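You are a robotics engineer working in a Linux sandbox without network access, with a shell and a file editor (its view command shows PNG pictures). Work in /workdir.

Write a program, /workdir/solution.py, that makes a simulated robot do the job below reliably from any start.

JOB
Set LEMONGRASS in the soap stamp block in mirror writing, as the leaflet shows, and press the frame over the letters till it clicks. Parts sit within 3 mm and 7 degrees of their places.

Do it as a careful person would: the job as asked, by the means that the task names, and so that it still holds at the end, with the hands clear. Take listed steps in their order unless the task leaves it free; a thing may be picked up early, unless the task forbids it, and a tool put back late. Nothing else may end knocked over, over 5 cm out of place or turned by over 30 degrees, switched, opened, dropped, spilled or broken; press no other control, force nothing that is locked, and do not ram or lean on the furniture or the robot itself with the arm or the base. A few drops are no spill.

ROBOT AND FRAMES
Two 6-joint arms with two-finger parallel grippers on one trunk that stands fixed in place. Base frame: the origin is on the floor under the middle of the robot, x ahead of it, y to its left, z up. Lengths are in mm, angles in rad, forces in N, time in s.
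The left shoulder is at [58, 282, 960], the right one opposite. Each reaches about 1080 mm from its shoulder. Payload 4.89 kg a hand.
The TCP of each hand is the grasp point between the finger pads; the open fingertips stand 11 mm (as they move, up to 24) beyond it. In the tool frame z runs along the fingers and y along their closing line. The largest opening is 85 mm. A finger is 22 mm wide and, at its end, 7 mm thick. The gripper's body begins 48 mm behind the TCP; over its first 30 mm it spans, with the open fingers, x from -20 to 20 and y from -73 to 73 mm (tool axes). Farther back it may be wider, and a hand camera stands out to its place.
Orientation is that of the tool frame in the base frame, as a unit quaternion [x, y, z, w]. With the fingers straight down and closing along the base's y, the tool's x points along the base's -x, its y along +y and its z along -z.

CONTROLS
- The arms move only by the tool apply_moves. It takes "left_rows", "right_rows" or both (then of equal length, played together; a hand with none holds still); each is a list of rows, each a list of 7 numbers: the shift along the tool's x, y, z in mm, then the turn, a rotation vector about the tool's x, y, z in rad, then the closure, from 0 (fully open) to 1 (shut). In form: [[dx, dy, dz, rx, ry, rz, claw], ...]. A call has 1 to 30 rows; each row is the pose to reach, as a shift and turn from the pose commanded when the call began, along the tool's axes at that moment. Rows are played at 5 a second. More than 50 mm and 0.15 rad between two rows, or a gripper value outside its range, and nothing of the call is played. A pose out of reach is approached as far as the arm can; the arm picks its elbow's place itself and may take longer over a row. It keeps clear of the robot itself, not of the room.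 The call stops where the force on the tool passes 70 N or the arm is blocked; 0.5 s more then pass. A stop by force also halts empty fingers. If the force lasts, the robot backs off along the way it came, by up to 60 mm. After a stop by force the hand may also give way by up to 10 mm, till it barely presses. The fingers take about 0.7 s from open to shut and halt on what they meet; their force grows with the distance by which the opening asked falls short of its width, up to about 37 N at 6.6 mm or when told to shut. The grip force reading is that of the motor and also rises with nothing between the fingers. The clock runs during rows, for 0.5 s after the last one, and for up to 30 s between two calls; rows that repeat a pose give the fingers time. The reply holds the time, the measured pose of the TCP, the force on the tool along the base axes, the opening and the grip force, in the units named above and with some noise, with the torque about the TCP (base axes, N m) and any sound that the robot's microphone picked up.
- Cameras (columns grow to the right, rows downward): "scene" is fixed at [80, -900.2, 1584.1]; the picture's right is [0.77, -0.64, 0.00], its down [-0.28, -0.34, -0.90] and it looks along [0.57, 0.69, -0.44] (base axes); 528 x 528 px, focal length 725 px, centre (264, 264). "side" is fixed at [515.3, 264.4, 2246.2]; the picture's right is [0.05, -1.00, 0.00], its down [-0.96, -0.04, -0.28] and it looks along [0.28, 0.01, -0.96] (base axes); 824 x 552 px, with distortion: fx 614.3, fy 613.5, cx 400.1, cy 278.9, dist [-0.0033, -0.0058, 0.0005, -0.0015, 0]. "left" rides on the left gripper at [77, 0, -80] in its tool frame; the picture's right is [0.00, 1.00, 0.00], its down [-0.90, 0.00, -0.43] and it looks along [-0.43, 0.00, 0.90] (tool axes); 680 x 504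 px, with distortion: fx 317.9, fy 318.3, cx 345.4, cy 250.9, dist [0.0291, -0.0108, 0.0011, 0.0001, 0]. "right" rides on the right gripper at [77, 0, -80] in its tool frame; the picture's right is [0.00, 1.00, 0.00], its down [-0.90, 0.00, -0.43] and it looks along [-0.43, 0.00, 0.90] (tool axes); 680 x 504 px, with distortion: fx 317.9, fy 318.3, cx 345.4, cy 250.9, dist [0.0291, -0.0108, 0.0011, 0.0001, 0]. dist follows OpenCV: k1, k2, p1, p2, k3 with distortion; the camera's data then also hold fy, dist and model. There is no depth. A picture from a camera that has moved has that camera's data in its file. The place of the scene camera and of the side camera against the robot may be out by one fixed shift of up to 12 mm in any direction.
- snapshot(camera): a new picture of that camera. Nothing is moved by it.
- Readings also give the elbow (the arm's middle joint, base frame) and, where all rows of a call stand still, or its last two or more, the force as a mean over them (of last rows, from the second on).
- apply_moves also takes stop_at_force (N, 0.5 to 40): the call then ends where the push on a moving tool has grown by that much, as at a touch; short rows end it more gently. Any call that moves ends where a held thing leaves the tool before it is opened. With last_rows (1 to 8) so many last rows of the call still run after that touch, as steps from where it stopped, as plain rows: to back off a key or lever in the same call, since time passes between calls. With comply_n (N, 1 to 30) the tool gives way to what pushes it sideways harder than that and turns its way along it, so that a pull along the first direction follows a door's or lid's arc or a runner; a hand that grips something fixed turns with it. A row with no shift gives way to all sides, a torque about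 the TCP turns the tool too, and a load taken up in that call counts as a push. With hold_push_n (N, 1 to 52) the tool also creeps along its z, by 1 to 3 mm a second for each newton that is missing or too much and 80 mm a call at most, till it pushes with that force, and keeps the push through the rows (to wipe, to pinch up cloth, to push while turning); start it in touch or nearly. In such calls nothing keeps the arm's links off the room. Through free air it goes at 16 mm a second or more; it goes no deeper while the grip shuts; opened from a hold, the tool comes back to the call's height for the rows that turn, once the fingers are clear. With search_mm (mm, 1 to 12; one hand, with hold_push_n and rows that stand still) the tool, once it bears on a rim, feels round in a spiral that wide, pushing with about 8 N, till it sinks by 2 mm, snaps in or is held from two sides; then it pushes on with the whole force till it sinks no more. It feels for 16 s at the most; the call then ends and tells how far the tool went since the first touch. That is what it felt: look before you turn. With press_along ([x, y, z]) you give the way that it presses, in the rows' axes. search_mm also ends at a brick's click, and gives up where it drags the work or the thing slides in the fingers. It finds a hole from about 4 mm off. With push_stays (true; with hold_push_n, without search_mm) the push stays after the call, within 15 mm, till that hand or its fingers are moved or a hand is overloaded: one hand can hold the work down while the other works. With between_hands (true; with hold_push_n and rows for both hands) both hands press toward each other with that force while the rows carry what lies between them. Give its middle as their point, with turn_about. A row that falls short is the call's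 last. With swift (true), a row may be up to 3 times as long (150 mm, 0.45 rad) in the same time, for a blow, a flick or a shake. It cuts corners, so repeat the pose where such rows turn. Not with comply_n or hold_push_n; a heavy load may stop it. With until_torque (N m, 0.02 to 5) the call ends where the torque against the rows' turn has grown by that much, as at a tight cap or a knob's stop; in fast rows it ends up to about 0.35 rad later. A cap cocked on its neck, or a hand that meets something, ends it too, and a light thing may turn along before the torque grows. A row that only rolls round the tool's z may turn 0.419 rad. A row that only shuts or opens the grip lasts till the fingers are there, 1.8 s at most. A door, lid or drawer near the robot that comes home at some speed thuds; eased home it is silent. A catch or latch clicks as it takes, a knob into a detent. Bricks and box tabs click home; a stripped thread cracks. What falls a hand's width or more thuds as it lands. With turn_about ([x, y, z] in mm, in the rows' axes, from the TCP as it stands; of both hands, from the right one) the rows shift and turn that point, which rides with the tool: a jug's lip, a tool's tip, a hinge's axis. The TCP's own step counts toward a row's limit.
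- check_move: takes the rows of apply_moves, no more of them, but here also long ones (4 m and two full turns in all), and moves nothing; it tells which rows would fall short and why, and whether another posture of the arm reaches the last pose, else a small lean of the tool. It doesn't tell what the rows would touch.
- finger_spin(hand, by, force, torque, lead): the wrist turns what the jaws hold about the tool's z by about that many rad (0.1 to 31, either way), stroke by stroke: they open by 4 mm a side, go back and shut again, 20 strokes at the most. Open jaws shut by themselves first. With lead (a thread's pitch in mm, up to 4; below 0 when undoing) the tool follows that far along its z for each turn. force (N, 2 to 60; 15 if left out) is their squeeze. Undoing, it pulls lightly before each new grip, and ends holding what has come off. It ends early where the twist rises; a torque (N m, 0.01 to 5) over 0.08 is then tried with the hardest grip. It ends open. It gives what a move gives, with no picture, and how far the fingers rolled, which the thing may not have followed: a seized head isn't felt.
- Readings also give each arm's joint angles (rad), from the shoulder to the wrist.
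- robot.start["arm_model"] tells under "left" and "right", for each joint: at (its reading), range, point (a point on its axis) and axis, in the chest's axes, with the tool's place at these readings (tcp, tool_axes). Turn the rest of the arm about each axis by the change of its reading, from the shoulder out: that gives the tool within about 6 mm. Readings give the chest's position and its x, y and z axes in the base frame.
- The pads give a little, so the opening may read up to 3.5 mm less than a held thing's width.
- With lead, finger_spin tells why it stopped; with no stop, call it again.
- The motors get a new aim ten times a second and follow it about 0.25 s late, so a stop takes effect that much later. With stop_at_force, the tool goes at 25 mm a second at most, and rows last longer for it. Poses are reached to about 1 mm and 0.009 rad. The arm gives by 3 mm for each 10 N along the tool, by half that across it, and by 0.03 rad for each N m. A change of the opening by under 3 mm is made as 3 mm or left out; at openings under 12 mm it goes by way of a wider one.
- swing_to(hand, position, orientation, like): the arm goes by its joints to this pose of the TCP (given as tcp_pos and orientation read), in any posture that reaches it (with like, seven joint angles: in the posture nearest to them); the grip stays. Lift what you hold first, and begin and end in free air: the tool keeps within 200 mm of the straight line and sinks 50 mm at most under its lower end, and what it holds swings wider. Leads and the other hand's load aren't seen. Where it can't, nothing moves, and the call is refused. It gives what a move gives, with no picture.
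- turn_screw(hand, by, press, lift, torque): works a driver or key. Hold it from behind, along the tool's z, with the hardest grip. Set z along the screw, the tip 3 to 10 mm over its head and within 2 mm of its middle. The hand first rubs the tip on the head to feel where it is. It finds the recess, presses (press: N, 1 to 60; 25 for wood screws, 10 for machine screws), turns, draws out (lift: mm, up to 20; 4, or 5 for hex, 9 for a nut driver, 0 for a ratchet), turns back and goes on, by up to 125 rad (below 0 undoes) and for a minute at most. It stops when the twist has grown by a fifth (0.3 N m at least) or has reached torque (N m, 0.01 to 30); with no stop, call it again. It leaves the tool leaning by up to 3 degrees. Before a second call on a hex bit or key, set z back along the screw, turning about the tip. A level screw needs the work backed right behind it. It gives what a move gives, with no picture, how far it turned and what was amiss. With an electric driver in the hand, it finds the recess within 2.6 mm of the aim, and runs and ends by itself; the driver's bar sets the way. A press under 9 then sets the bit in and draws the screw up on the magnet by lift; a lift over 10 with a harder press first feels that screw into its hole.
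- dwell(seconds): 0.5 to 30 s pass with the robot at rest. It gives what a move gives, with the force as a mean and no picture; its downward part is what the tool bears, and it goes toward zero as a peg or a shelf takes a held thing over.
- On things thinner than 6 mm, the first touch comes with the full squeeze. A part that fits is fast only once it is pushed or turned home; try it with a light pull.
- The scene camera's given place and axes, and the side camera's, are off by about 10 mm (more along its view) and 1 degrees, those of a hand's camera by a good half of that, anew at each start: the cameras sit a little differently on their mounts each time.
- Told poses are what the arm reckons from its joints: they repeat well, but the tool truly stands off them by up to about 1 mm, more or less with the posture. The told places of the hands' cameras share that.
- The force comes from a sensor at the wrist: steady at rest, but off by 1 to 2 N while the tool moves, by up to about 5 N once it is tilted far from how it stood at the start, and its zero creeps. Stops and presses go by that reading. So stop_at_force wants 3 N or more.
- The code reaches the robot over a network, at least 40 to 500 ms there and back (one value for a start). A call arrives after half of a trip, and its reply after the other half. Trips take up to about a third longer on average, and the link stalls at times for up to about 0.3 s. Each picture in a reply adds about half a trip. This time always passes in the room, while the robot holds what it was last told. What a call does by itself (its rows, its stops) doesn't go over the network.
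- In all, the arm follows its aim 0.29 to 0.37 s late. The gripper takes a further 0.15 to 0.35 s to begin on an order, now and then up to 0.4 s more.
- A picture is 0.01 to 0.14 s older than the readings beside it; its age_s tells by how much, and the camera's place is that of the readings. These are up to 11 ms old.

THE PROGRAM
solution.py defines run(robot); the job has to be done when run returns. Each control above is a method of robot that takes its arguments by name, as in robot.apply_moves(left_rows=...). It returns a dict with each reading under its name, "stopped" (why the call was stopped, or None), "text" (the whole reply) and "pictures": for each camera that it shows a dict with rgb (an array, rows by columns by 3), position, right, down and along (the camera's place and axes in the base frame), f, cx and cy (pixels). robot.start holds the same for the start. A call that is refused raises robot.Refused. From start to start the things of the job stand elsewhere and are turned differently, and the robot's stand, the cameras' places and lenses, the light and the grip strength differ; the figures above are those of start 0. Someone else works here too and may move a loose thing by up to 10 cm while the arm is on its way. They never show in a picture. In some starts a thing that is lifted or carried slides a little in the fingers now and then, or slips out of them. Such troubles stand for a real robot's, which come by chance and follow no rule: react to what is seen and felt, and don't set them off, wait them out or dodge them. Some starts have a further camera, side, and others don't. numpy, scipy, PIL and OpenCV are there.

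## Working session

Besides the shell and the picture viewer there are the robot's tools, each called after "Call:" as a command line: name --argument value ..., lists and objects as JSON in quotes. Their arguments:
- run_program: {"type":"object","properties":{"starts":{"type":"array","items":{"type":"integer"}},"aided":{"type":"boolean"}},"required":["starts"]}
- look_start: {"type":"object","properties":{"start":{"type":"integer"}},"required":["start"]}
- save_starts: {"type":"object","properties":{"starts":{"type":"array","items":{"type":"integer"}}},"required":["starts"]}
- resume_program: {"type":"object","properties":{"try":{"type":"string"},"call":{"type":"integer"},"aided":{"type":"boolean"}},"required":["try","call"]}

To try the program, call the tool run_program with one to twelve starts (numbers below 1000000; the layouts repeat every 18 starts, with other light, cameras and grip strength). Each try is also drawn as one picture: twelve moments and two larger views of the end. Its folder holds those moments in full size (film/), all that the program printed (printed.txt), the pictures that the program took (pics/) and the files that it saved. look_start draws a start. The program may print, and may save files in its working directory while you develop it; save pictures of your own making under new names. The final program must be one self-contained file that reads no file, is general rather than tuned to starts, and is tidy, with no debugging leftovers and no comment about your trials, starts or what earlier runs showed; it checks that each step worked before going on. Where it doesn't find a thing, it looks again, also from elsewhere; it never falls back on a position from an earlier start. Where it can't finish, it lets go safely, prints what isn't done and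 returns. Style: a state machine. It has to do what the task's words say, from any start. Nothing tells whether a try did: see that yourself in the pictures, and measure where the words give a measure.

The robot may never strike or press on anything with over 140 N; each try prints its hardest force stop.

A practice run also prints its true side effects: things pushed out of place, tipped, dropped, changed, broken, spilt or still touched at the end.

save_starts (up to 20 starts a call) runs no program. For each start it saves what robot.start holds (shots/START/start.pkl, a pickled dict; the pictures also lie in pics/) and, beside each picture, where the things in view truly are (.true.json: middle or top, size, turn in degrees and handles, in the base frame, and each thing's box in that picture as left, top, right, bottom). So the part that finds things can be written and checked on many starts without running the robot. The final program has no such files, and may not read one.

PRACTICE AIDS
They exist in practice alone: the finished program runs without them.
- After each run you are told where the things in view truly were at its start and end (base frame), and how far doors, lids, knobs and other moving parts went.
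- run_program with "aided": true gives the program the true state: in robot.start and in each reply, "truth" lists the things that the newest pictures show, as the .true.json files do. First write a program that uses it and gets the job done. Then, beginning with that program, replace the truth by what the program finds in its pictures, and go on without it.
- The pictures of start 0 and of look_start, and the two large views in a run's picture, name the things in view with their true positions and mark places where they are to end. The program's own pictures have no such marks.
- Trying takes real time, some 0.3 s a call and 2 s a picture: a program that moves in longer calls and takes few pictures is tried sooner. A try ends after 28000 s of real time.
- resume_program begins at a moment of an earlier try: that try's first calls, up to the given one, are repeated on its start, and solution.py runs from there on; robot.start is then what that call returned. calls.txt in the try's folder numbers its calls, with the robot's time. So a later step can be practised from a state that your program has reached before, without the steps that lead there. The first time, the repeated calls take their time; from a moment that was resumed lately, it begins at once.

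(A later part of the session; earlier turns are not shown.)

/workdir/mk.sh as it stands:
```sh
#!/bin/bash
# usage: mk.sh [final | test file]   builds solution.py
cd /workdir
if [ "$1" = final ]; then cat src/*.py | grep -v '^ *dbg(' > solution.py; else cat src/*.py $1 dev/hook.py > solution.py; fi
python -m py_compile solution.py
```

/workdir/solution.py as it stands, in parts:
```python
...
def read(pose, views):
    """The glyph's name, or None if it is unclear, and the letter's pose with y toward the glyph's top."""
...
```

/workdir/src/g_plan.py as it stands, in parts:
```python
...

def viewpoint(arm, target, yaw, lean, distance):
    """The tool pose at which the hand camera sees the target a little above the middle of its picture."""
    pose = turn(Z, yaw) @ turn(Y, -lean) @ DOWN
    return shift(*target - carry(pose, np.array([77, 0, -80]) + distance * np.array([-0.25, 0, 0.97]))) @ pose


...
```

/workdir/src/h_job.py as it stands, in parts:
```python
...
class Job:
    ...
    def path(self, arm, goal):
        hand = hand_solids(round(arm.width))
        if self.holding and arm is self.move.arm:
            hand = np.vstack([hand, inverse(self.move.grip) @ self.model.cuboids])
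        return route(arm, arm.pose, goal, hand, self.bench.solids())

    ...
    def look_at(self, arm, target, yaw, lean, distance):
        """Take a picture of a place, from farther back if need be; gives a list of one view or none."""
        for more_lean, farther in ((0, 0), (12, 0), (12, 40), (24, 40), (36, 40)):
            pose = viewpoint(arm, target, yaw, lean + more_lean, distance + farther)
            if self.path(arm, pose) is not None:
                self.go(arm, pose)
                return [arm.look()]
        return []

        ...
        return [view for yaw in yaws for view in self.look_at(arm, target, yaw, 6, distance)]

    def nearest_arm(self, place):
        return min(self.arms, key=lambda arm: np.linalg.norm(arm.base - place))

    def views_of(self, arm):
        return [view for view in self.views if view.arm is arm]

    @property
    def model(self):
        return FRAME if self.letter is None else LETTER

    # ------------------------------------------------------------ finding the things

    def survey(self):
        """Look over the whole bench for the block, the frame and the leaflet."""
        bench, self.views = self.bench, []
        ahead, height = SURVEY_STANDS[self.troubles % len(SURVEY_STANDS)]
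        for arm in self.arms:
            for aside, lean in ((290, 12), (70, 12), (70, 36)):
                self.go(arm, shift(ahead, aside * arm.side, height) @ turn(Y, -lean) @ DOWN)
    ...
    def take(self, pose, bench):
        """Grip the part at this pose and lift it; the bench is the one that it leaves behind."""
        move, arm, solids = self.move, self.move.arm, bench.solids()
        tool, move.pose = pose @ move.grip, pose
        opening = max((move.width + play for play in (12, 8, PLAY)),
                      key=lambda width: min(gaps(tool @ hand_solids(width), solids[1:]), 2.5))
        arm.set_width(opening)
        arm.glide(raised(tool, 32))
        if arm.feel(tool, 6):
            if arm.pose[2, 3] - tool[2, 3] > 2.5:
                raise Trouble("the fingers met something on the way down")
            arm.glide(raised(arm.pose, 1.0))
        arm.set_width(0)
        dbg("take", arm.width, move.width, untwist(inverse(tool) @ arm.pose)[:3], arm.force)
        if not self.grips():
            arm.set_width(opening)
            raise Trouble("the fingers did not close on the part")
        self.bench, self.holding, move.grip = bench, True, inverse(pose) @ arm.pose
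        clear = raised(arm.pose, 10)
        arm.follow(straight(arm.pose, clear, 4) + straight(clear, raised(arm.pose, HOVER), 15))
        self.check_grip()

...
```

```bash
cd /workdir && cp -r src src_before_tidy && python - <<'E'
import re,glob
def sub(f,a,b):
    s=open(f).read(); assert s.count(a)==1,(f,a,s.count(a)); open(f,'w').write(s.replace(a,b))
sub('src/c_arm.py','''    @property
    def force(self):
        return np.array(self.link.reading[self.name + "_ft_force"])

''','')
s=open('src/h_job.py').read()
s=s.replace(', arm.force',', self.link.reading[arm.name + "_ft_force"]')
s=s.replace('viewpoint(arm, target','viewpoint(target')
open('src/h_job.py','w').write(s)
sub('src/g_plan.py','def viewpoint(arm, target','def viewpoint(target')
files=sorted(glob.glob('src/*.py'))
for i,f in enumerate(files):
    s=open(f).read()
    s=re.sub(r'\n*(^# -{64} .*)\n+',r'\n\n\n\1\n\n\n',s,flags=re.M)
    s=s.strip('\n')+'\n'
    if i: s='\n\n'+s
    open(f,'w').write(s)
E
./mk.sh final; wc -l solution.py; grep -n -B3 -A3 '^# ------' solution.py | head -120; awk 'length>120' solution.py; python -m pyflakes solution.py 2>&1 | head; python -m pycodestyle --max-line-length=120 solution.py 2>&1 | head; grep -n "dbg\|open(\|pickle\|truth" solution.py
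```

```text
1753 solution.py
21-    """A step did not work; the things have to be looked at anew."""
22-
23-
24:# ---------------------------------------------------------------- poses
25-
26-
27-def shift(x=0.0, y=0.0, z=0.0):
--
99-DOWN = turn(Y, 180)
100-
101-
102:# ---------------------------------------------------------------- the hand
103-
104-
105-OPEN_WIDTH = 85.0
--
143-    return np.vstack([pad_solids(width), hand_solids(width + PLAY)])
144-
145-
146:# ---------------------------------------------------------------- the parts
147-
148-
149-class Model:
--
261-FRAME_BARS = [Faces(1, box(60, y, (6.5, FRAME_HEIGHT))) for y in LONG_BARS]
262-
263-
264:# ---------------------------------------------------------------- arms
265-
266-
267-class Arm:
--
420-        return self.reading
421-
422-
423:# ---------------------------------------------------------------- pictures
424-
425-
426-def teal(red, green, blue):
--
637-    return adjust([Fit(models, pose, spread, **options)], views, reaches)[0]
638-
639-
640:# ---------------------------------------------------------------- finding the parts
641-
642-
643-def sightings(views, material, level, height, lengths, widths):
--
834-        return np.vstack(solids)
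835-
836-
837:# ---------------------------------------------------------------- finding and reading the letters
838-
839-
840-GOOD_FIT, GOOD_READING = 0.45, 0.7
--
972-    return letters
973-
974-
975:# ---------------------------------------------------------------- keeping clear
976-
977-
978-WRIST_CUBE = np.diag([52, 52, 52, 1.0])
--
1023-    return shift(*target - carry(pose, np.array([77, 0, -80]) + distance * np.array([-0.25, 0, 0.97]))) @ pose
1024-
1025-
1026:# ---------------------------------------------------------------- choosing grips and places
1027-
1028-
1029-HOVER, STEEPEST, SPARE = 50.0, 57.0, 0.09
--
1222-    raise Trouble("the hands cannot press on the frame")
1223-
1224-
1225:# ---------------------------------------------------------------- the job
1226-
1227-
1228-class State(Enum):
python3.13: No module named pyflakes
python3.13: No module named pycodestyle
```

Call:
run_program --starts '[3006,3009,3012,3015,3018,3021]'

```text
start 3006: the program ran to its end; ended at 1405 s after 639 calls; force stops 0; side effects: none; picture: runs/022_start3006/film.png
truly, at the start (base frame, mm): soap stamp block middle [793.0, -6.0, 910.0], turned -87.0 degrees; letter l middle [876.0, -292.0, 907.0], turned 180.0 degrees; letter e middle [807.0, 224.0, 924.0], turned 94.0 degrees; letter m middle [766.0, 136.0, 911.0], turned 104.0 degrees; letter o middle [810.0, 179.0, 924.0], turned -86.0 degrees; letter n middle [773.0, -309.0, 907.0], turned -57.0 degrees; letter g middle [652.0, -90.0, 911.0], turned 79.0 degrees; letter r middle [748.0, 265.0, 924.0], turned -86.0 degrees; letter a middle [752.0, -150.0, 924.0], turned -90.0 degrees; letter s middle [751.0, 220.0, 924.0], turned -86.0 degrees; letter s middle [808.0, -195.0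, 924.0], turned -90.0 degrees; stamp frame middle [694.0, 22.0, 910.0], turned -98.0 degrees; letter p middle [752.0, -240.0, 924.0], turned -90.0 degrees; beige letter holder middle [780.0, -195.0, 909.0], turned -90.0 degrees; narrow white tray middle [694.0, 22.0, 903.0], turned -98.0 degrees; brown letter holder middle [779.0, 222.0, 909.0], turned -86.0 degrees
truly, at the end (base frame, mm): soap stamp block middle [793.0, -6.0, 910.0], turned -87.0 degrees; letter l middle [796.0, -78.0, 926.0], turned -87.0 degrees; letter e middle [796.0, -62.0, 926.0], turned -87.0 degrees; letter m middle [795.0, -45.0, 926.0], turned -87.0 degrees; letter o middle [794.0, -29.0, 926.0], turned -87.0 degrees; letter n middle [794.0, -14.0, 926.0], turned 93.0 degrees; letter g middle [793.0, 2.0, 926.0], turned -88.0 degrees; letter r middle [792.0, 18.0, 926.0], turned -87.0 degrees; letter a middle [791.0, 34.0, 926.0], turned -87.0 degrees; letter s middle [790.0, 50.0, 926.0], turned -87.0 degrees; letter s middle [789.0, 67.0, 926.0], turned -86.0 degrees; stamp frame middle [793.0, -6.0, 927.0], turned -87.0 degrees
CHOOSE: no L was found that the hands can take
SEAT_LETTER: the right arm did not get where it was sent: stopped in row 6 (right hand): the held thing left the tool; the commanded pose is now the measured one
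Done: LEMONGRASS is set and the frame has clicked home.

start 3009: the program ran to its end; ended at 718 s after 362 calls; force stops 0; side effects: none; picture: runs/022_start3009/film.png
truly, at the start (base frame, mm): soap stamp block middle [831.0, -106.0, 910.0], turned -96.0 degrees; letter l middle [792.0, -313.0, 924.0], turned -93.0 degrees; letter e middle [896.0, 202.0, 911.0], turned 98.0 degrees; letter m middle [820.0, 18.0, 911.0], turned -14.0 degrees; letter o middle [854.0, 71.0, 924.0], turned -89.0 degrees; letter n middle [845.0, -361.0, 924.0], turned -93.0 degrees; letter g middle [850.0, -271.0, 924.0], turned 87.0 degrees; letter r middle [797.0, 160.0, 924.0], turned -90.0 degrees; letter a middle [794.0, -268.0, 924.0], turned -93.0 degrees; letter s middle [797.0, 115.0, 924.0], turned -90.0 degrees; letter s middle [847.0, -316.0, 924.0], turned -93.0 degrees; stamp frame middle [729.0, -85.0, 910.0], turned -85.0 degrees; letter p middle [789.0, -358.0, 924.0], turned -93.0 degrees; beige letter holder middle [819.0, -314.0, 909.0], turned -93.0 degrees; brown letter holder middle [825.0, 115.0, 909.0], turned -89.0 degrees; narrow white tray middle [729.0, -85.0, 903.0], turned -85.0 degrees
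truly, at the end (base frame, mm): soap stamp block middle [831.0, -105.0, 910.0], turned -96.0 degrees; letter l middle [823.0, -177.0, 926.0], turned -96.0 degrees; letter e middle [825.0, -161.0, 926.0], turned -96.0 degrees; letter m middle [827.0, -145.0, 926.0], turned -96.0 degrees; letter o middle [828.0, -129.0, 926.0], turned -96.0 degrees; letter n middle [830.0, -113.0, 926.0], turned -96.0 degrees; letter g middle [832.0, -97.0, 926.0], turned -96.0 degrees; letter r middle [834.0, -82.0, 926.0], turned -96.0 degrees; letter a middle [835.0, -65.0, 926.0], turned -96.0 degrees; letter s middle [837.0, -50.0, 926.0], turned -96.0 degrees; letter s middle [839.0, -34.0, 926.0], turned -97.0 degrees; stamp frame middle [831.0, -105.0, 927.0], turned -96.0 degrees
Done: LEMONGRASS is set and the frame has clicked home.

start 3012: the program ran to its end; ended at 1103 s after 485 calls; force stops 0; side effects: none; picture: runs/022_start3012/film.png
truly, at the start (base frame, mm): soap stamp block middle [783.0, 18.0, 910.0], turned 83.0 degrees; letter l middle [764.0, -107.0, 907.0], turned -147.0 degrees; letter e middle [808.0, 215.0, 924.0], turned 90.0 degrees; letter m middle [752.0, 170.0, 924.0], turned -90.0 degrees; letter o middle [808.0, 170.0, 924.0], turned -90.0 degrees; letter n middle [795.0, -240.0, 924.0], turned -81.0 degrees; letter g middle [781.0, -152.0, 924.0], turned 99.0 degrees; letter r middle [697.0, 323.0, 911.0], turned 34.0 degrees; letter a middle [725.0, -161.0, 924.0], turned -81.0 degrees; letter s middle [752.0, 215.0, 924.0], turned -90.0 degrees; letter s middle [788.0, -196.0, 924.0], turned -81.0 degrees; stamp frame middle [660.0, 9.0, 910.0], turned -90.0 degrees; letter p middle [740.0, -249.0, 924.0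], turned -81.0 degrees; beige letter holder middle [760.0, -200.0, 909.0], turned -81.0 degrees; narrow white tray middle [660.0, 9.0, 903.0], turned -90.0 degrees; brown letter holder middle [780.0, 215.0, 909.0], turned -90.0 degrees
truly, at the end (base frame, mm): soap stamp block middle [783.0, 19.0, 910.0], turned 83.0 degrees; letter l middle [791.0, 91.0, 926.0], turned 84.0 degrees; letter e middle [790.0, 74.0, 926.0], turned 84.0 degrees; letter m middle [788.0, 58.0, 926.0], turned 84.0 degrees; letter o middle [786.0, 43.0, 926.0], turned 84.0 degrees; letter n middle [784.0, 27.0, 926.0], turned 83.0 degrees; letter g middle [782.0, 10.0, 926.0], turned 83.0 degrees; letter r middle [780.0, -5.0, 926.0], turned 83.0 degrees; letter a middle [779.0, -21.0, 926.0], turned 83.0 degrees; letter s middle [775.0, -52.0, 926.0], turned 83.0 degrees; letter s middle [777.0, -37.0, 926.0], turned 83.0 degrees; stamp frame middle [783.0, 19.0, 927.0], turned -97.0 degrees
SET_DOWN: the left arm did not get where it was sent: stopped in row 21 (left hand): the held thing left the tool; the commanded pose is now the measured one
FIT_FRAME: the part has slipped from the fingers
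Done: LEMONGRASS is set and the frame has clicked home.

start 3015: the program ran to its end; ended at 916 s after 395 calls; force stops 0; side effects: none; picture: runs/022_start3015/film.png
truly, at the start (base frame, mm): soap stamp block middle [749.0, -85.0, 910.0], turned -87.0 degrees; letter l middle [692.0, -281.0, 924.0], turned -90.0 degrees; letter e middle [758.0, 115.0, 924.0], turned 90.0 degrees; letter m middle [674.0, 225.0, 907.0], turned -132.0 degrees; letter o middle [758.0, 70.0, 924.0], turned -90.0 degrees; letter n middle [818.0, -352.0, 907.0], turned 43.0 degrees; letter g middle [748.0, -236.0, 924.0], turned 90.0 degrees; letter r middle [777.0, 228.0, 907.0], turned -109.0 degrees; letter a middle [692.0, -236.0, 924.0], turned -90.0 degrees; letter s middle [702.0, 115.0, 924.0], turned -90.0 degrees; letter s middle [748.0, -281.0, 924.0], turned -90.0 degrees; stamp frame middle [617.0, -29.0, 910.0], turned -90.0 degrees; letter p middle [692.0, -326.0, 924.0], turned -90.0 degrees; narrow white tray middle [617.0, -29.0, 903.0], turned -90.0 degrees; beige letter holder middle [720.0, -281.0, 909.0], turned -90.0 degrees; letter t middle [758.0, 160.0, 924.0], turned -90.0 degrees
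truly, at the end (base frame, mm): soap stamp block middle [749.0, -85.0, 910.0], turned -87.0 degrees; letter l middle [752.0, -156.0, 926.0], turned -87.0 degrees; letter e middle [751.0, -141.0, 926.0], turned -87.0 degrees; letter m middle [750.0, -125.0, 926.0], turned -87.0 degrees; letter o middle [749.0, -109.0, 926.0], turned -87.0 degrees; letter n middle [749.0, -93.0, 926.0], turned 93.0 degrees; letter g middle [748.0, -77.0, 926.0], turned -87.0 degrees; letter r middle [747.0, -61.0, 926.0], turned -87.0 degrees; letter a middle [747.0, -45.0, 926.0], turned -87.0 degrees; letter s middle [746.0, -29.0, 926.0], turned -87.0 degrees; letter s middle [745.0, -13.0, 926.0], turned -87.0 degrees; stamp frame middle [749.0, -85.0, 927.0], turned -87.0 degrees; letter p middle [692.0, -326.0, 924.0], turned -90.0 degrees
Done: LEMONGRASS is set and the frame has clicked home.

start 3018: the program ran to its end; ended at 1054 s after 481 calls; force stops 0; side effects: none; picture: runs/022_start3018/film.png
truly, at the start (base frame, mm): soap stamp block middle [837.0, -53.0, 910.0], turned -82.0 degrees; letter l middle [802.0, -245.0, 924.0], turned -90.0 degrees; letter e middle [765.0, 194.0, 911.0], turned 177.0 degrees; letter m middle [802.0, 120.0, 924.0], turned -90.0 degrees; letter o middle [858.0, 120.0, 924.0], turned -90.0 degrees; letter n middle [858.0, -290.0, 924.0], turned -90.0 degrees; letter g middle [733.0, -232.0, 907.0], turned -146.0 degrees; letter r middle [876.0, 272.0, 907.0], turned 52.0 degrees; letter a middle [802.0, -200.0, 924.0], turned -90.0 degrees; letter s middle [850.0, 68.0, 907.0], turned -135.0 degrees; letter s middle [866.0, -400.0, 911.0], turned -22.0 degrees; stamp frame middle [735.0, -37.0,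 910.0], turned -88.0 degrees; letter p middle [802.0, -290.0, 924.0], turned -90.0 degrees
truly, at the end (base frame, mm): soap stamp block middle [836.0, -53.0, 910.0], turned -82.0 degrees; letter l middle [846.0, -125.0, 926.0], turned -82.0 degrees; letter e middle [843.0, -109.0, 926.0], turned -82.0 degrees; letter m middle [841.0, -93.0, 926.0], turned -82.0 degrees; letter o middle [839.0, -77.0, 926.0], turned -82.0 degrees; letter n middle [838.0, -62.0, 926.0], turned -83.0 degrees; letter g middle [835.0, -46.0, 926.0], turned -83.0 degrees; letter r middle [833.0, -30.0, 926.0], turned -82.0 degrees; letter a middle [831.0, -14.0, 926.0], turned -83.0 degrees; letter s middle [829.0, 2.0, 926.0], turned 98.0 degrees; letter s middle [827.0, 18.0, 926.0], turned -83.0 degrees; stamp frame middle [836.0, -53.0, 927.0], turned -83.0 degrees
Done: LEMONGRASS is set and the frame has clicked home.

start 3021: the program ran to its end; ended at 953 s after 462 calls; force stops 0; side effects: none; picture: runs/022_start3021/film.png
truly, at the start (base frame, mm): soap stamp block middle [800.0, 10.0, 910.0], turned -90.0 degrees; letter l middle [817.0, -105.0, 914.0], turned -180.0 degrees; letter e middle [845.0, 287.0, 914.0], turned -168.0 degrees; letter m middle [673.0, 244.0, 907.0], turned -176.0 degrees; letter o middle [808.0, 170.0, 924.0], turned -90.0 degrees; letter n middle [717.0, -303.0, 907.0], turned 120.0 degrees; letter g middle [808.0, -150.0, 924.0], turned 90.0 degrees; letter r middle [752.0, 260.0, 924.0], turned -90.0 degrees; letter a middle [752.0, -150.0, 924.0], turned -90.0 degrees; letter s middle [733.0, 136.0, 914.0], turned -92.0 degrees; letter s middle [683.0, -204.0, 911.0], turned -92.0 degrees; stamp frame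 middle [685.0, 10.0, 910.0], turned -90.0 degrees; letter p middle [752.0, -240.0, 924.0], turned -90.0 degrees; narrow white tray middle [685.0, 10.0, 903.0], turned -90.0 degrees; beige letter holder middle [780.0, -195.0, 909.0], turned -90.0 degrees; brown letter holder middle [780.0, 215.0, 909.0], turned -90.0 degrees
truly, at the end (base frame, mm): soap stamp block middle [800.0, 10.0, 910.0], turned -90.0 degrees; letter l middle [800.0, -62.0, 926.0], turned -90.0 degrees; letter e middle [800.0, -46.0, 926.0], turned -90.0 degrees; letter m middle [800.0, -31.0, 926.0], turned -91.0 degrees; letter o middle [800.0, -15.0, 926.0], turned -90.0 degrees; letter n middle [800.0, 1.0, 926.0], turned -90.0 degrees; letter g middle [800.0, 17.0, 926.0], turned -90.0 degrees; letter r middle [800.0, 33.0, 926.0], turned -90.0 degrees; letter a middle [800.0, 50.0, 926.0], turned -90.0 degrees; letter s middle [800.0, 66.0, 926.0], turned -91.0 degrees; letter s middle [800.0, 81.0, 926.0], turned 90.0 degrees; stamp frame middle [800.0, 10.0, 927.0], turned -90.0 degrees
PICK_LETTER: the letter is no longer where it was
Done: LEMONGRASS is set and the frame has clicked home.
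```

View /workdir/runs/022_start3012/film.png

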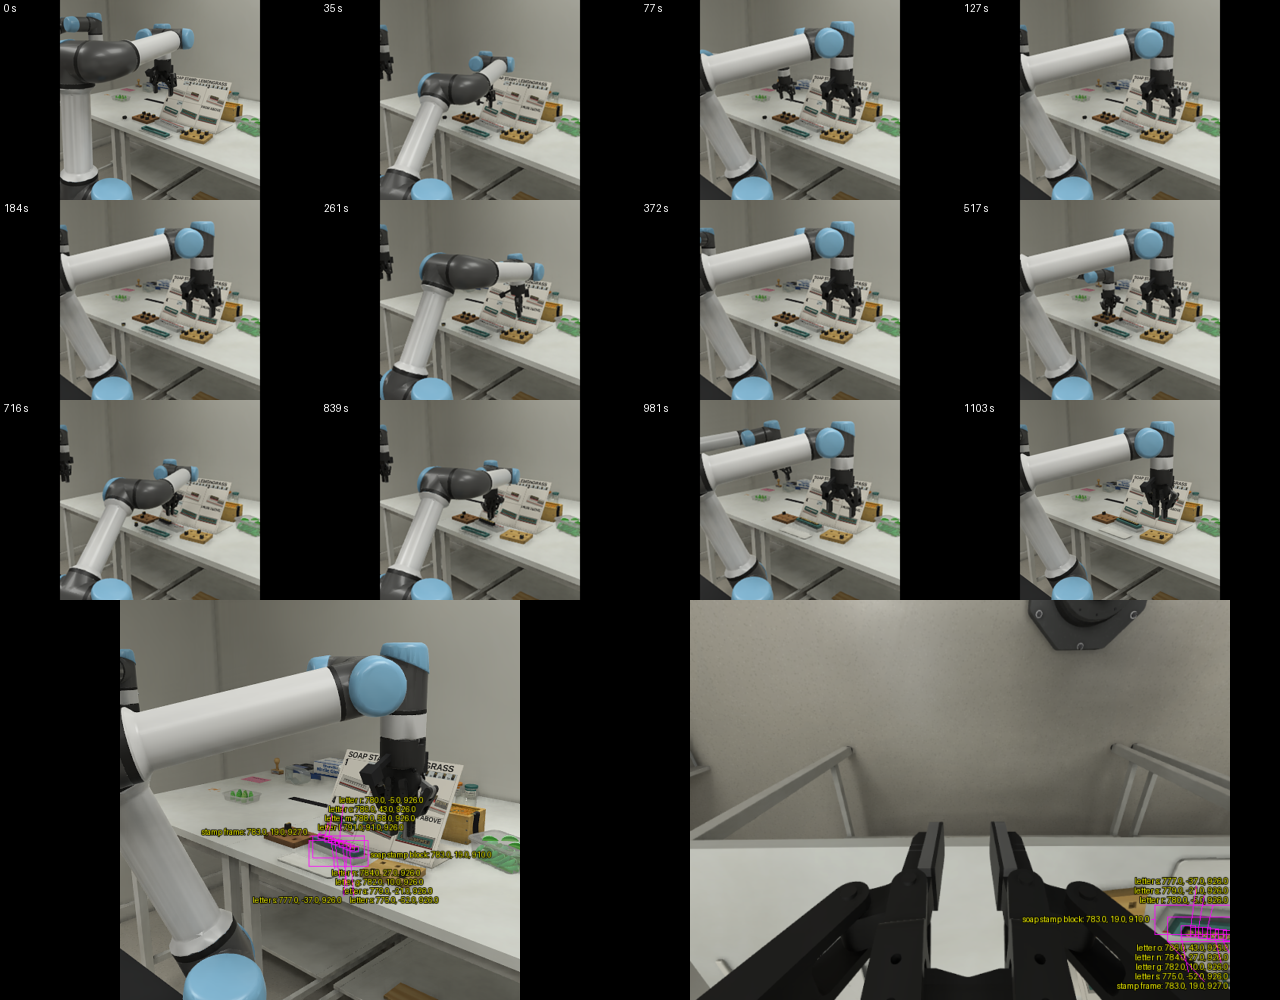

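```bash
cd /workdir; ls runs/022_start3012 runs/022_start3012/film; grep -n "left the tool\|thud\|snap\|click" runs/022_start3012/calls.txt runs/022_start3006/calls.txt | cut -c1-260 | head -30
```

```text
runs/022_start3012:
calls.txt
film
film.png
pics
printed.txt
solution.py

runs/022_start3012/film:
00_0s.png
01_35s.png
02_77s.png
03_127s.png
04_184s.png
05_261s.png
06_372s.png
07_517s.png
08_716s.png
09_839s.png
10_981s.png
11_1103s.png
runs/022_start3012/calls.txt:3:3 5.9 s snapshot
runs/022_start3012/calls.txt:5:5 9.0 s snapshot
runs/022_start3012/calls.txt:7:7 11.3 s snapshot
runs/022_start3012/calls.txt:10:10 19.4 s snapshot
runs/022_start3012/calls.txt:12:12 22.7 s snapshot
runs/022_start3012/calls.txt:14:14 25.0 s snapshot
runs/022_start3012/calls.txt:16:16 29.5 s snapshot
runs/022_start3012/calls.txt:18:18 32.6 s snapshot
runs/022_start3012/calls.txt:20:20 35.7 s snapshot
runs/022_start3012/calls.txt:22:22 38.7 s snapshot
runs/022_start3012/calls.txt:24:24 41.6 s snapshot
runs/022_start3012/calls.txt:29:29 57.2 s snapshot
runs/022_start3012/calls.txt:31:31 60.3 s snapshot
runs/022_start3012/calls.txt:33:33 63.5 s snapshot
runs/022_start3012/calls.txt:35:35 66.3 s snapshot
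runs/022_start3012/calls.txt:37:37 69.2 s snapshot
runs/022_start3012/calls.txt:39:39 73.6 s snapshot
runs/022_start3012/calls.txt:41:41 77.5 s snapshot
runs/022_start3012/calls.txt:43:43 81.6 s snapshot
runs/022_start3012/calls.txt:47:47 93.4 s snapshot
runs/022_start3012/calls.txt:49:49 97.3 s snapshot
runs/022_start3012/calls.txt:51:51 101.2 s snapshot
runs/022_start3012/calls.txt:54:54 114.0 s snapshot
runs/022_start3012/calls.txt:56:56 117.9 s snapshot
runs/022_start3012/calls.txt:58:58 121.8 s snapshot
runs/022_start3012/calls.txt:62:62 134.9 s snapshot
runs/022_start3012/calls.txt:64:64 138.8 s snapshot
runs/022_start3012/calls.txt:66:66 142.5 s snapshot
runs/022_start3012/calls.txt:71:71 160.6 s snapshot
runs/022_start3012/calls.txt:83:83 191.3 s snapshot
```

```bash
cd /workdir && cat > dev/ends.py <<'E'
import sys,glob,os,json
import numpy as np, cv2
tiles=[]
for run in sys.argv[1:]:
    pics=sorted((p for p in glob.glob(run+'/pics/*.png') if 'left' in p or 'right' in p), key=lambda p:int(os.path.basename(p).split('_')[0]))
    p=pics[-2]
    im=cv2.imread(p)
    t=cv2.resize(im[70:330,120:570],None,fx=1.4,fy=1.4,interpolation=cv2.INTER_CUBIC)
    cv2.putText(t,os.path.basename(run)+' '+os.path.basename(p),(5,20),0,0.6,(0,0,255),2)
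    tiles.append(t)
while len(tiles)%2: tiles.append(tiles[0]*0)
cv2.imwrite('v/ends.png',np.vstack([np.hstack(tiles[i:i+2]) for i in range(0,len(tiles),2)]))
E
python dev/ends.py runs/022_*; ls runs/022_start3012/pics | tail -8; grep -v "snapshot" runs/022_start3012/calls.txt | grep -n "stopped\|left the" | cut -c1-250
```

```text
524_right.json
524_right.png
535_left.json
535_left.png
537_left.json
537_left.png
539_left.json
539_left.png
```

View /workdir/v/ends.png

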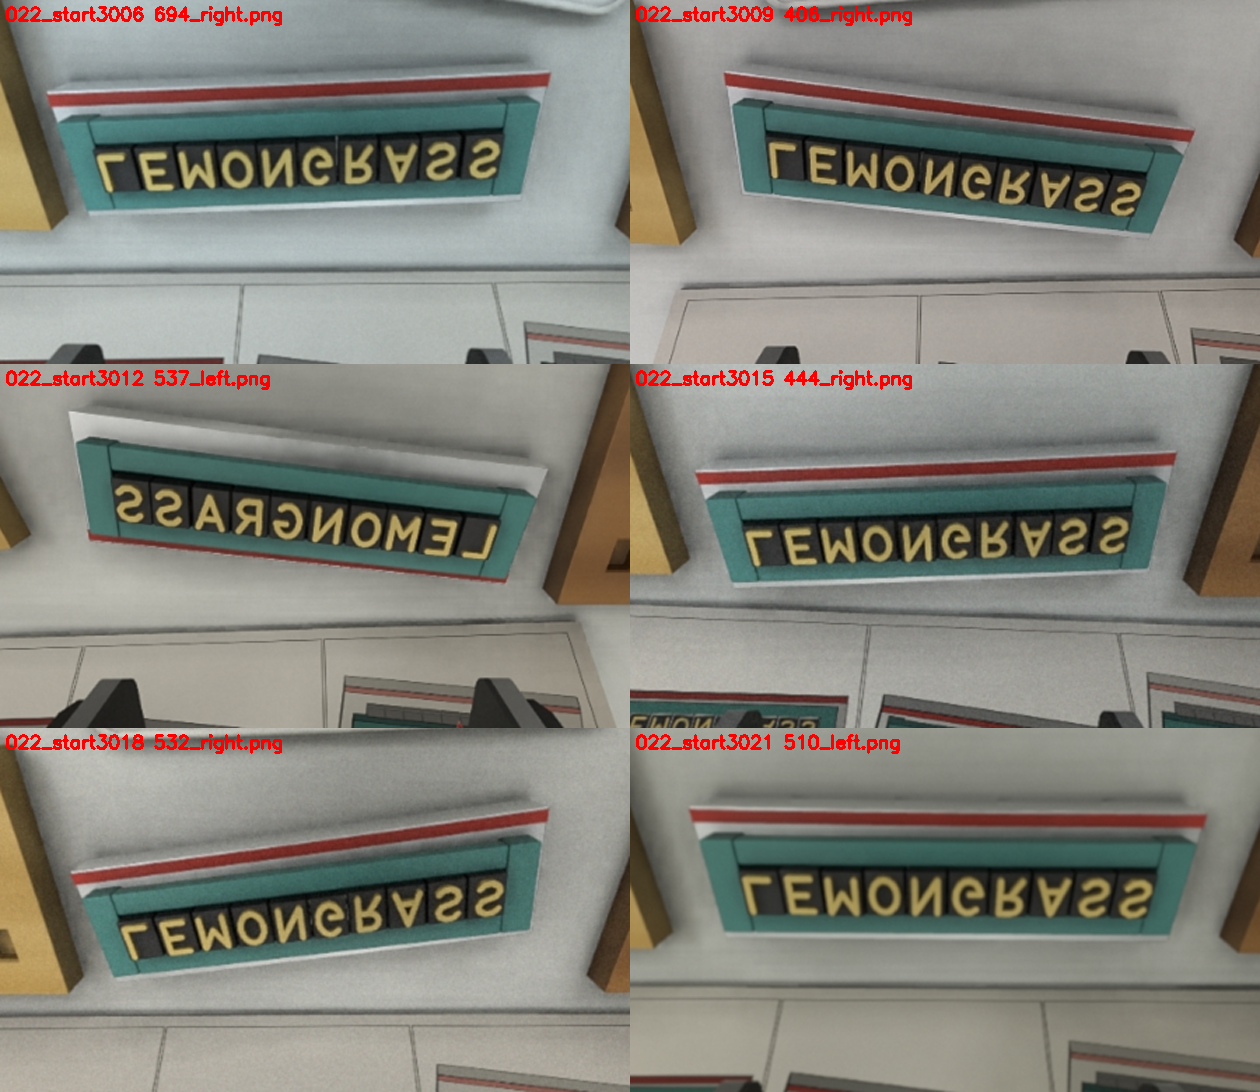

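Call:
run_program --starts '[3007,3010,3013,3016,3019,3022]'

```text
start 3007: the program ran to its end; ended at 760 s after 378 calls; force stops 0; side effects: none; picture: runs/023_start3007/film.png
truly, at the start (base frame, mm): soap stamp block middle [784.0, -49.0, 910.0], turned -99.0 degrees; letter l middle [748.0, -240.0, 924.0], turned -91.0 degrees; letter e middle [679.0, 183.0, 907.0], turned -33.0 degrees; letter m middle [752.0, 120.0, 924.0], turned -90.0 degrees; letter o middle [808.0, 120.0, 924.0], turned -90.0 degrees; letter n middle [803.0, -286.0, 924.0], turned -91.0 degrees; letter g middle [805.0, -196.0, 924.0], turned 89.0 degrees; letter r middle [722.0, 287.0, 907.0], turned -35.0 degrees; letter a middle [784.0, -354.0, 907.0], turned -23.0 degrees; letter s middle [752.0, 165.0, 924.0], turned -90.0 degrees; letter s middle [804.0, -241.0, 924.0], turned -91.0 degrees; stamp frame middle [664.0, -16.0, 910.0], turned -89.0 degrees; brown letter holder middle [780.0, 165.0, 909.0], turned -90.0 degrees; narrow white tray middle [664.0, -16.0, 903.0], turned -89.0 degrees; letter t middle [808.0, 210.0, 924.0], turned -90.0 degrees; letter p middle [747.0, -285.0, 924.0], turned -91.0 degrees
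truly, at the end (base frame, mm): soap stamp block middle [784.0, -49.0, 910.0], turned -99.0 degrees; letter l middle [772.0, -120.0, 926.0], turned -99.0 degrees; letter e middle [775.0, -104.0, 926.0], turned -99.0 degrees; letter m middle [777.0, -89.0, 926.0], turned -99.0 degrees; letter o middle [780.0, -72.0, 926.0], turned -99.0 degrees; letter n middle [782.0, -56.0, 926.0], turned -99.0 degrees; letter g middle [785.0, -41.0, 926.0], turned -99.0 degrees; letter r middle [788.0, -25.0, 926.0], turned -100.0 degrees; letter a middle [790.0, -9.0, 926.0], turned -99.0 degrees; letter s middle [793.0, 7.0, 926.0], turned -99.0 degrees; letter s middle [795.0, 23.0, 926.0], turned -100.0 degrees; stamp frame middle [784.0, -49.0, 927.0], turned -99.0 degrees
Done: LEMONGRASS is set and the frame has clicked home.

start 3010: the program ran to its end; ended at 1265 s after 598 calls; force stops 0; side effects: none; picture: runs/023_start3010/film.png
truly, at the start (base frame, mm): soap stamp block middle [786.0, 49.0, 910.0], turned -84.0 degrees; letter l middle [752.0, -145.0, 924.0], turned -90.0 degrees; letter e middle [698.0, 267.0, 911.0], turned -87.0 degrees; letter m middle [753.0, 228.0, 924.0], turned -94.0 degrees; letter o middle [809.0, 224.0, 924.0], turned -94.0 degrees; letter n middle [840.0, -267.0, 907.0], turned 90.0 degrees; letter g middle [808.0, -100.0, 924.0], turned 90.0 degrees; letter r middle [882.0, 321.0, 907.0], turned 179.0 degrees; letter a middle [752.0, -100.0, 924.0], turned -90.0 degrees; letter s middle [756.0, 273.0, 924.0], turned -94.0 degrees; letter s middle [673.0, -178.0, 907.0], turned -49.0 degrees; stamp frame middle [681.0, 75.0, 910.0], turned -87.0 degrees; letter p middle [752.0, -190.0, 924.0],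 turned -90.0 degrees; brown letter holder middle [784.0, 271.0, 909.0], turned -94.0 degrees; letter t middle [815.0, 314.0, 924.0], turned -94.0 degrees; beige letter holder middle [780.0, -145.0, 909.0], turned -90.0 degrees
truly, at the end (base frame, mm): soap stamp block middle [786.0, 49.0, 910.0], turned -84.0 degrees; letter l middle [794.0, -23.0, 926.0], turned -84.0 degrees; letter e middle [791.0, -7.0, 926.0], turned -84.0 degrees; letter m middle [790.0, 8.0, 926.0], turned -84.0 degrees; letter o middle [788.0, 24.0, 926.0], turned -84.0 degrees; letter n middle [787.0, 40.0, 926.0], turned 96.0 degrees; letter g middle [785.0, 57.0, 926.0], turned -84.0 degrees; letter r middle [783.0, 72.0, 926.0], turned -83.0 degrees; letter a middle [781.0, 88.0, 926.0], turned -84.0 degrees; letter s middle [780.0, 104.0, 926.0], turned -84.0 degrees; letter s middle [778.0, 120.0, 926.0], turned 96.0 degrees; stamp frame middle [786.0, 49.0, 927.0], turned -84.0 degrees
PICK_LETTER: the letter is no longer where it was
CHOOSE: no R was found that the hands can take
CHOOSE: no R was found that the hands can take
Done: LEMONGRASS is set and the frame has clicked home.

start 3013: the program ran to its end; ended at 826 s after 418 calls; force stops 0; side effects: none; picture: runs/023_start3013/film.png
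truly, at the start (base frame, mm): soap stamp block middle [788.0, 3.0, 910.0], turned -86.0 degrees; letter l middle [719.0, -274.0, 914.0], turned 42.0 degrees; letter e middle [808.0, 215.0, 924.0], turned 90.0 degrees; letter m middle [739.0, 111.0, 907.0], turned 89.0 degrees; letter o middle [808.0, 170.0, 924.0], turned -90.0 degrees; letter n middle [871.0, -242.0, 907.0], turned 4.0 degrees; letter g middle [808.0, -150.0, 924.0], turned 90.0 degrees; letter r middle [752.0, 260.0, 924.0], turned -90.0 degrees; letter a middle [752.0, -150.0, 924.0], turned -90.0 degrees; letter s middle [684.0, 190.0, 907.0], turned 79.0 degrees; letter s middle [808.0, -195.0, 924.0], turned -90.0 degrees; stamp frame middle [684.0, 4.0, 910.0], turned -93.0 degrees; letter t middle [808.0, 260.0, 924.0], turned -90.0 degrees; brown letter holder middle [780.0, 215.0, 909.0], turned -90.0 degrees; narrow white tray middle [684.0, 4.0, 903.0], turned -93.0 degrees; letter p middle [752.0, -240.0, 924.0], turned -90.0 degrees
truly, at the end (base frame, mm): soap stamp block middle [788.0, 3.0, 910.0], turned -86.0 degrees; letter l middle [793.0, -69.0, 926.0], turned -86.0 degrees; letter e middle [792.0, -53.0, 926.0], turned -86.0 degrees; letter m middle [791.0, -37.0, 926.0], turned -86.0 degrees; letter o middle [790.0, -22.0, 926.0], turned -86.0 degrees; letter n middle [789.0, -5.0, 926.0], turned -86.0 degrees; letter g middle [788.0, 11.0, 926.0], turned -86.0 degrees; letter r middle [787.0, 27.0, 926.0], turned -86.0 degrees; letter a middle [786.0, 42.0, 926.0], turned -86.0 degrees; letter s middle [784.0, 74.0, 926.0], turned -87.0 degrees; letter s middle [785.0, 59.0, 926.0], turned -87.0 degrees; stamp frame middle [788.0, 3.0, 927.0], turned -86.0 degrees
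Done: LEMONGRASS is set and the frame has clicked home.

start 3016: the program ran to its end; ended at 721 s after 317 calls; force stops 0; side effects: none; picture: runs/023_start3016/film.png
truly, at the start (base frame, mm): soap stamp block middle [837.0, -51.0, 910.0], turned -84.0 degrees; letter l middle [766.0, -242.0, 924.0], turned -89.0 degrees; letter e middle [852.0, 169.0, 924.0], turned 92.0 degrees; letter m middle [798.0, 122.0, 924.0], turned -88.0 degrees; letter o middle [854.0, 124.0, 924.0], turned -88.0 degrees; letter n middle [824.0, -285.0, 924.0], turned -89.0 degrees; letter g middle [821.0, -195.0, 924.0], turned 91.0 degrees; letter r middle [769.0, 86.0, 914.0], turned 72.0 degrees; letter a middle [765.0, -197.0, 924.0], turned -89.0 degrees; letter s middle [796.0, 167.0, 924.0], turned -88.0 degrees; letter s middle [822.0, -240.0, 924.0], turned -89.0 degrees; stamp frame middle [735.0, -40.0, 910.0], turned -90.0 degrees; letter p middle [768.0, -287.0, 924.0], turned -89.0 degrees; beige letter holder middle [794.0, -241.0, 909.0], turned -89.0 degrees; narrow white tray middle [735.0, -40.0, 903.0], turned -90.0 degrees
truly, at the end (base frame, mm): soap stamp block middle [837.0, -51.0, 910.0], turned -84.0 degrees; letter l middle [845.0, -122.0, 926.0], turned -84.0 degrees; letter e middle [843.0, -106.0, 926.0], turned -84.0 degrees; letter m middle [842.0, -91.0, 926.0], turned -84.0 degrees; letter o middle [840.0, -75.0, 926.0], turned -84.0 degrees; letter n middle [838.0, -59.0, 926.0], turned -84.0 degrees; letter g middle [836.0, -43.0, 926.0], turned -84.0 degrees; letter r middle [834.0, -27.0, 926.0], turned -84.0 degrees; letter a middle [833.0, -11.0, 926.0], turned -84.0 degrees; letter s middle [831.0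, 5.0, 926.0], turned -84.0 degrees; letter s middle [829.0, 21.0, 926.0], turned -84.0 degrees; stamp frame middle [837.0, -51.0, 927.0], turned -83.0 degrees
Done: LEMONGRASS is set and the frame has clicked home.

start 3019: the program ran to its end; ended at 1154 s after 503 calls; force stops 0; side effects: none; picture: runs/023_start3019/film.png
truly, at the start (base frame, mm): soap stamp block middle [694.0, -34.0, 910.0], turned -96.0 degrees; letter l middle [672.0, -363.0, 907.0], turned 101.0 degrees; letter e middle [590.0, 150.0, 907.0], turned 62.0 degrees; letter m middle [659.0, 270.0, 907.0], turned 72.0 degrees; letter o middle [708.0, 120.0, 924.0], turned -90.0 degrees; letter n middle [754.0, -356.0, 907.0], turned -70.0 degrees; letter g middle [708.0, -200.0, 924.0], turned 90.0 degrees; letter r middle [652.0, 210.0, 924.0], turned -90.0 degrees; letter a middle [652.0, -200.0, 924.0], turned -90.0 degrees; letter s middle [652.0, 165.0, 924.0], turned -90.0 degrees; letter s middle [708.0, -245.0, 924.0], turned -90.0 degrees; stamp frame middle [592.0, -40.0, 910.0], turned -83.0 degrees; letter t middle [708.0, 210.0, 924.0], turned -90.0 degrees; brown letter holder middle [680.0, 165.0, 909.0], turned -90.0 degrees; narrow white tray middle [592.0, -40.0, 903.0], turned -83.0 degrees; soap stamp leaflet middle [852.0, 8.0, 1033.0], turned -90.0 degrees
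truly, at the end (base frame, mm): soap stamp block middle [694.0, -34.0, 910.0], turned -96.0 degrees; letter l middle [687.0, -105.0, 926.0], turned -96.0 degrees; letter e middle [689.0, -90.0, 926.0], turned -96.0 degrees; letter m middle [690.0, -74.0, 926.0], turned -96.0 degrees; letter o middle [692.0, -58.0, 926.0], turned -96.0 degrees; letter n middle [693.0, -42.0, 926.0], turned 84.0 degrees; letter g middle [695.0, -26.0, 926.0], turned -96.0 degrees; letter r middle [697.0, -10.0, 926.0], turned -96.0 degrees; letter a middle [699.0, 6.0, 926.0], turned -96.0 degrees; letter s middle [702.0, 38.0, 926.0], turned -96.0 degrees; letter s middle [700.0, 22.0, 926.0], turned -96.0 degrees; stamp frame middle [694.0, -34.0, 927.0], turned -96.0 degrees; letter p middle [652.0, -290.0, 924.0], turned -90.0 degrees
PICK_LETTER: the right arm did not get where it was sent: stopped in row 7 (right hand): the held thing left the tool; the commanded pose is now the measured one
Done: LEMONGRASS is set and the frame has clicked home.

start 3022: the program ran to its end; ended at 829 s after 375 calls; force stops 0; side effects: none; picture: runs/023_start3022/film.png
truly, at the start (base frame, mm): soap stamp block middle [788.0, -38.0, 910.0], turned -89.0 degrees; letter l middle [738.0, -236.0, 924.0], turned -93.0 degrees; letter e middle [775.0, 158.0, 924.0], turned 91.0 degrees; letter m middle [720.0, 112.0, 924.0], turned -89.0 degrees; letter o middle [776.0, 113.0, 924.0], turned -89.0 degrees; letter n middle [860.0, -292.0, 911.0], turned 79.0 degrees; letter g middle [797.0, -194.0, 924.0], turned 87.0 degrees; letter r middle [718.0, 202.0, 924.0], turned -89.0 degrees; letter a middle [824.0, -320.0, 914.0], turned -96.0 degrees; letter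 s middle [719.0, 157.0, 924.0], turned -89.0 degrees; letter s middle [739.0, -354.0, 907.0], turned 29.0 degrees; stamp frame middle [705.0, -44.0, 910.0], turned -89.0 degrees; brown letter holder middle [747.0, 157.0, 909.0], turned -89.0 degrees; letter t middle [773.0, 203.0, 924.0], turned -89.0 degrees; narrow white tray middle [705.0, -44.0, 903.0], turned -89.0 degrees; letter p middle [736.0, -281.0, 924.0], turned -93.0 degrees
truly, at the end (base frame, mm): soap stamp block middle [789.0, -38.0, 910.0], turned -89.0 degrees; letter l middle [790.0, -110.0, 926.0], turned -89.0 degrees; letter e middle [790.0, -94.0, 926.0], turned -89.0 degrees; letter m middle [790.0, -78.0, 926.0], turned -89.0 degrees; letter o middle [790.0, -61.0, 926.0], turned -89.0 degrees; letter n middle [789.0, -46.0, 926.0], turned -89.0 degrees; letter g middle [789.0, -29.0, 926.0], turned -89.0 degrees; letter r middle [789.0, -13.0, 926.0], turned -89.0 degrees; letter a middle [789.0, 3.0, 926.0], turned -89.0 degrees; letter s middle [788.0, 18.0, 926.0], turned -89.0 degrees; letter s middle [788.0, 34.0, 926.0], turned 91.0 degrees; stamp frame middle [789.0, -38.0, 927.0], turned -89.0 degrees
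Done: LEMONGRASS is set and the frame has clicked home.
```

```bash
cd /workdir; python dev/ends.py runs/023_*; cmp solution.py runs/023_start3022/solution.py && cmp solution.py runs/022_start3006/solution.py && echo same; head -3 runs/023_start3010/calls.txt; cat runs/023_start3010/printed.txt
```

```text
same
1 3.6 s apply_moves
2 5.2 s apply_moves
3 5.3 s snapshot
PICK_LETTER: the letter is no longer where it was
CHOOSE: no R was found that the hands can take
CHOOSE: no R was found that the hands can take
Done: LEMONGRASS is set and the frame has clicked home.
```

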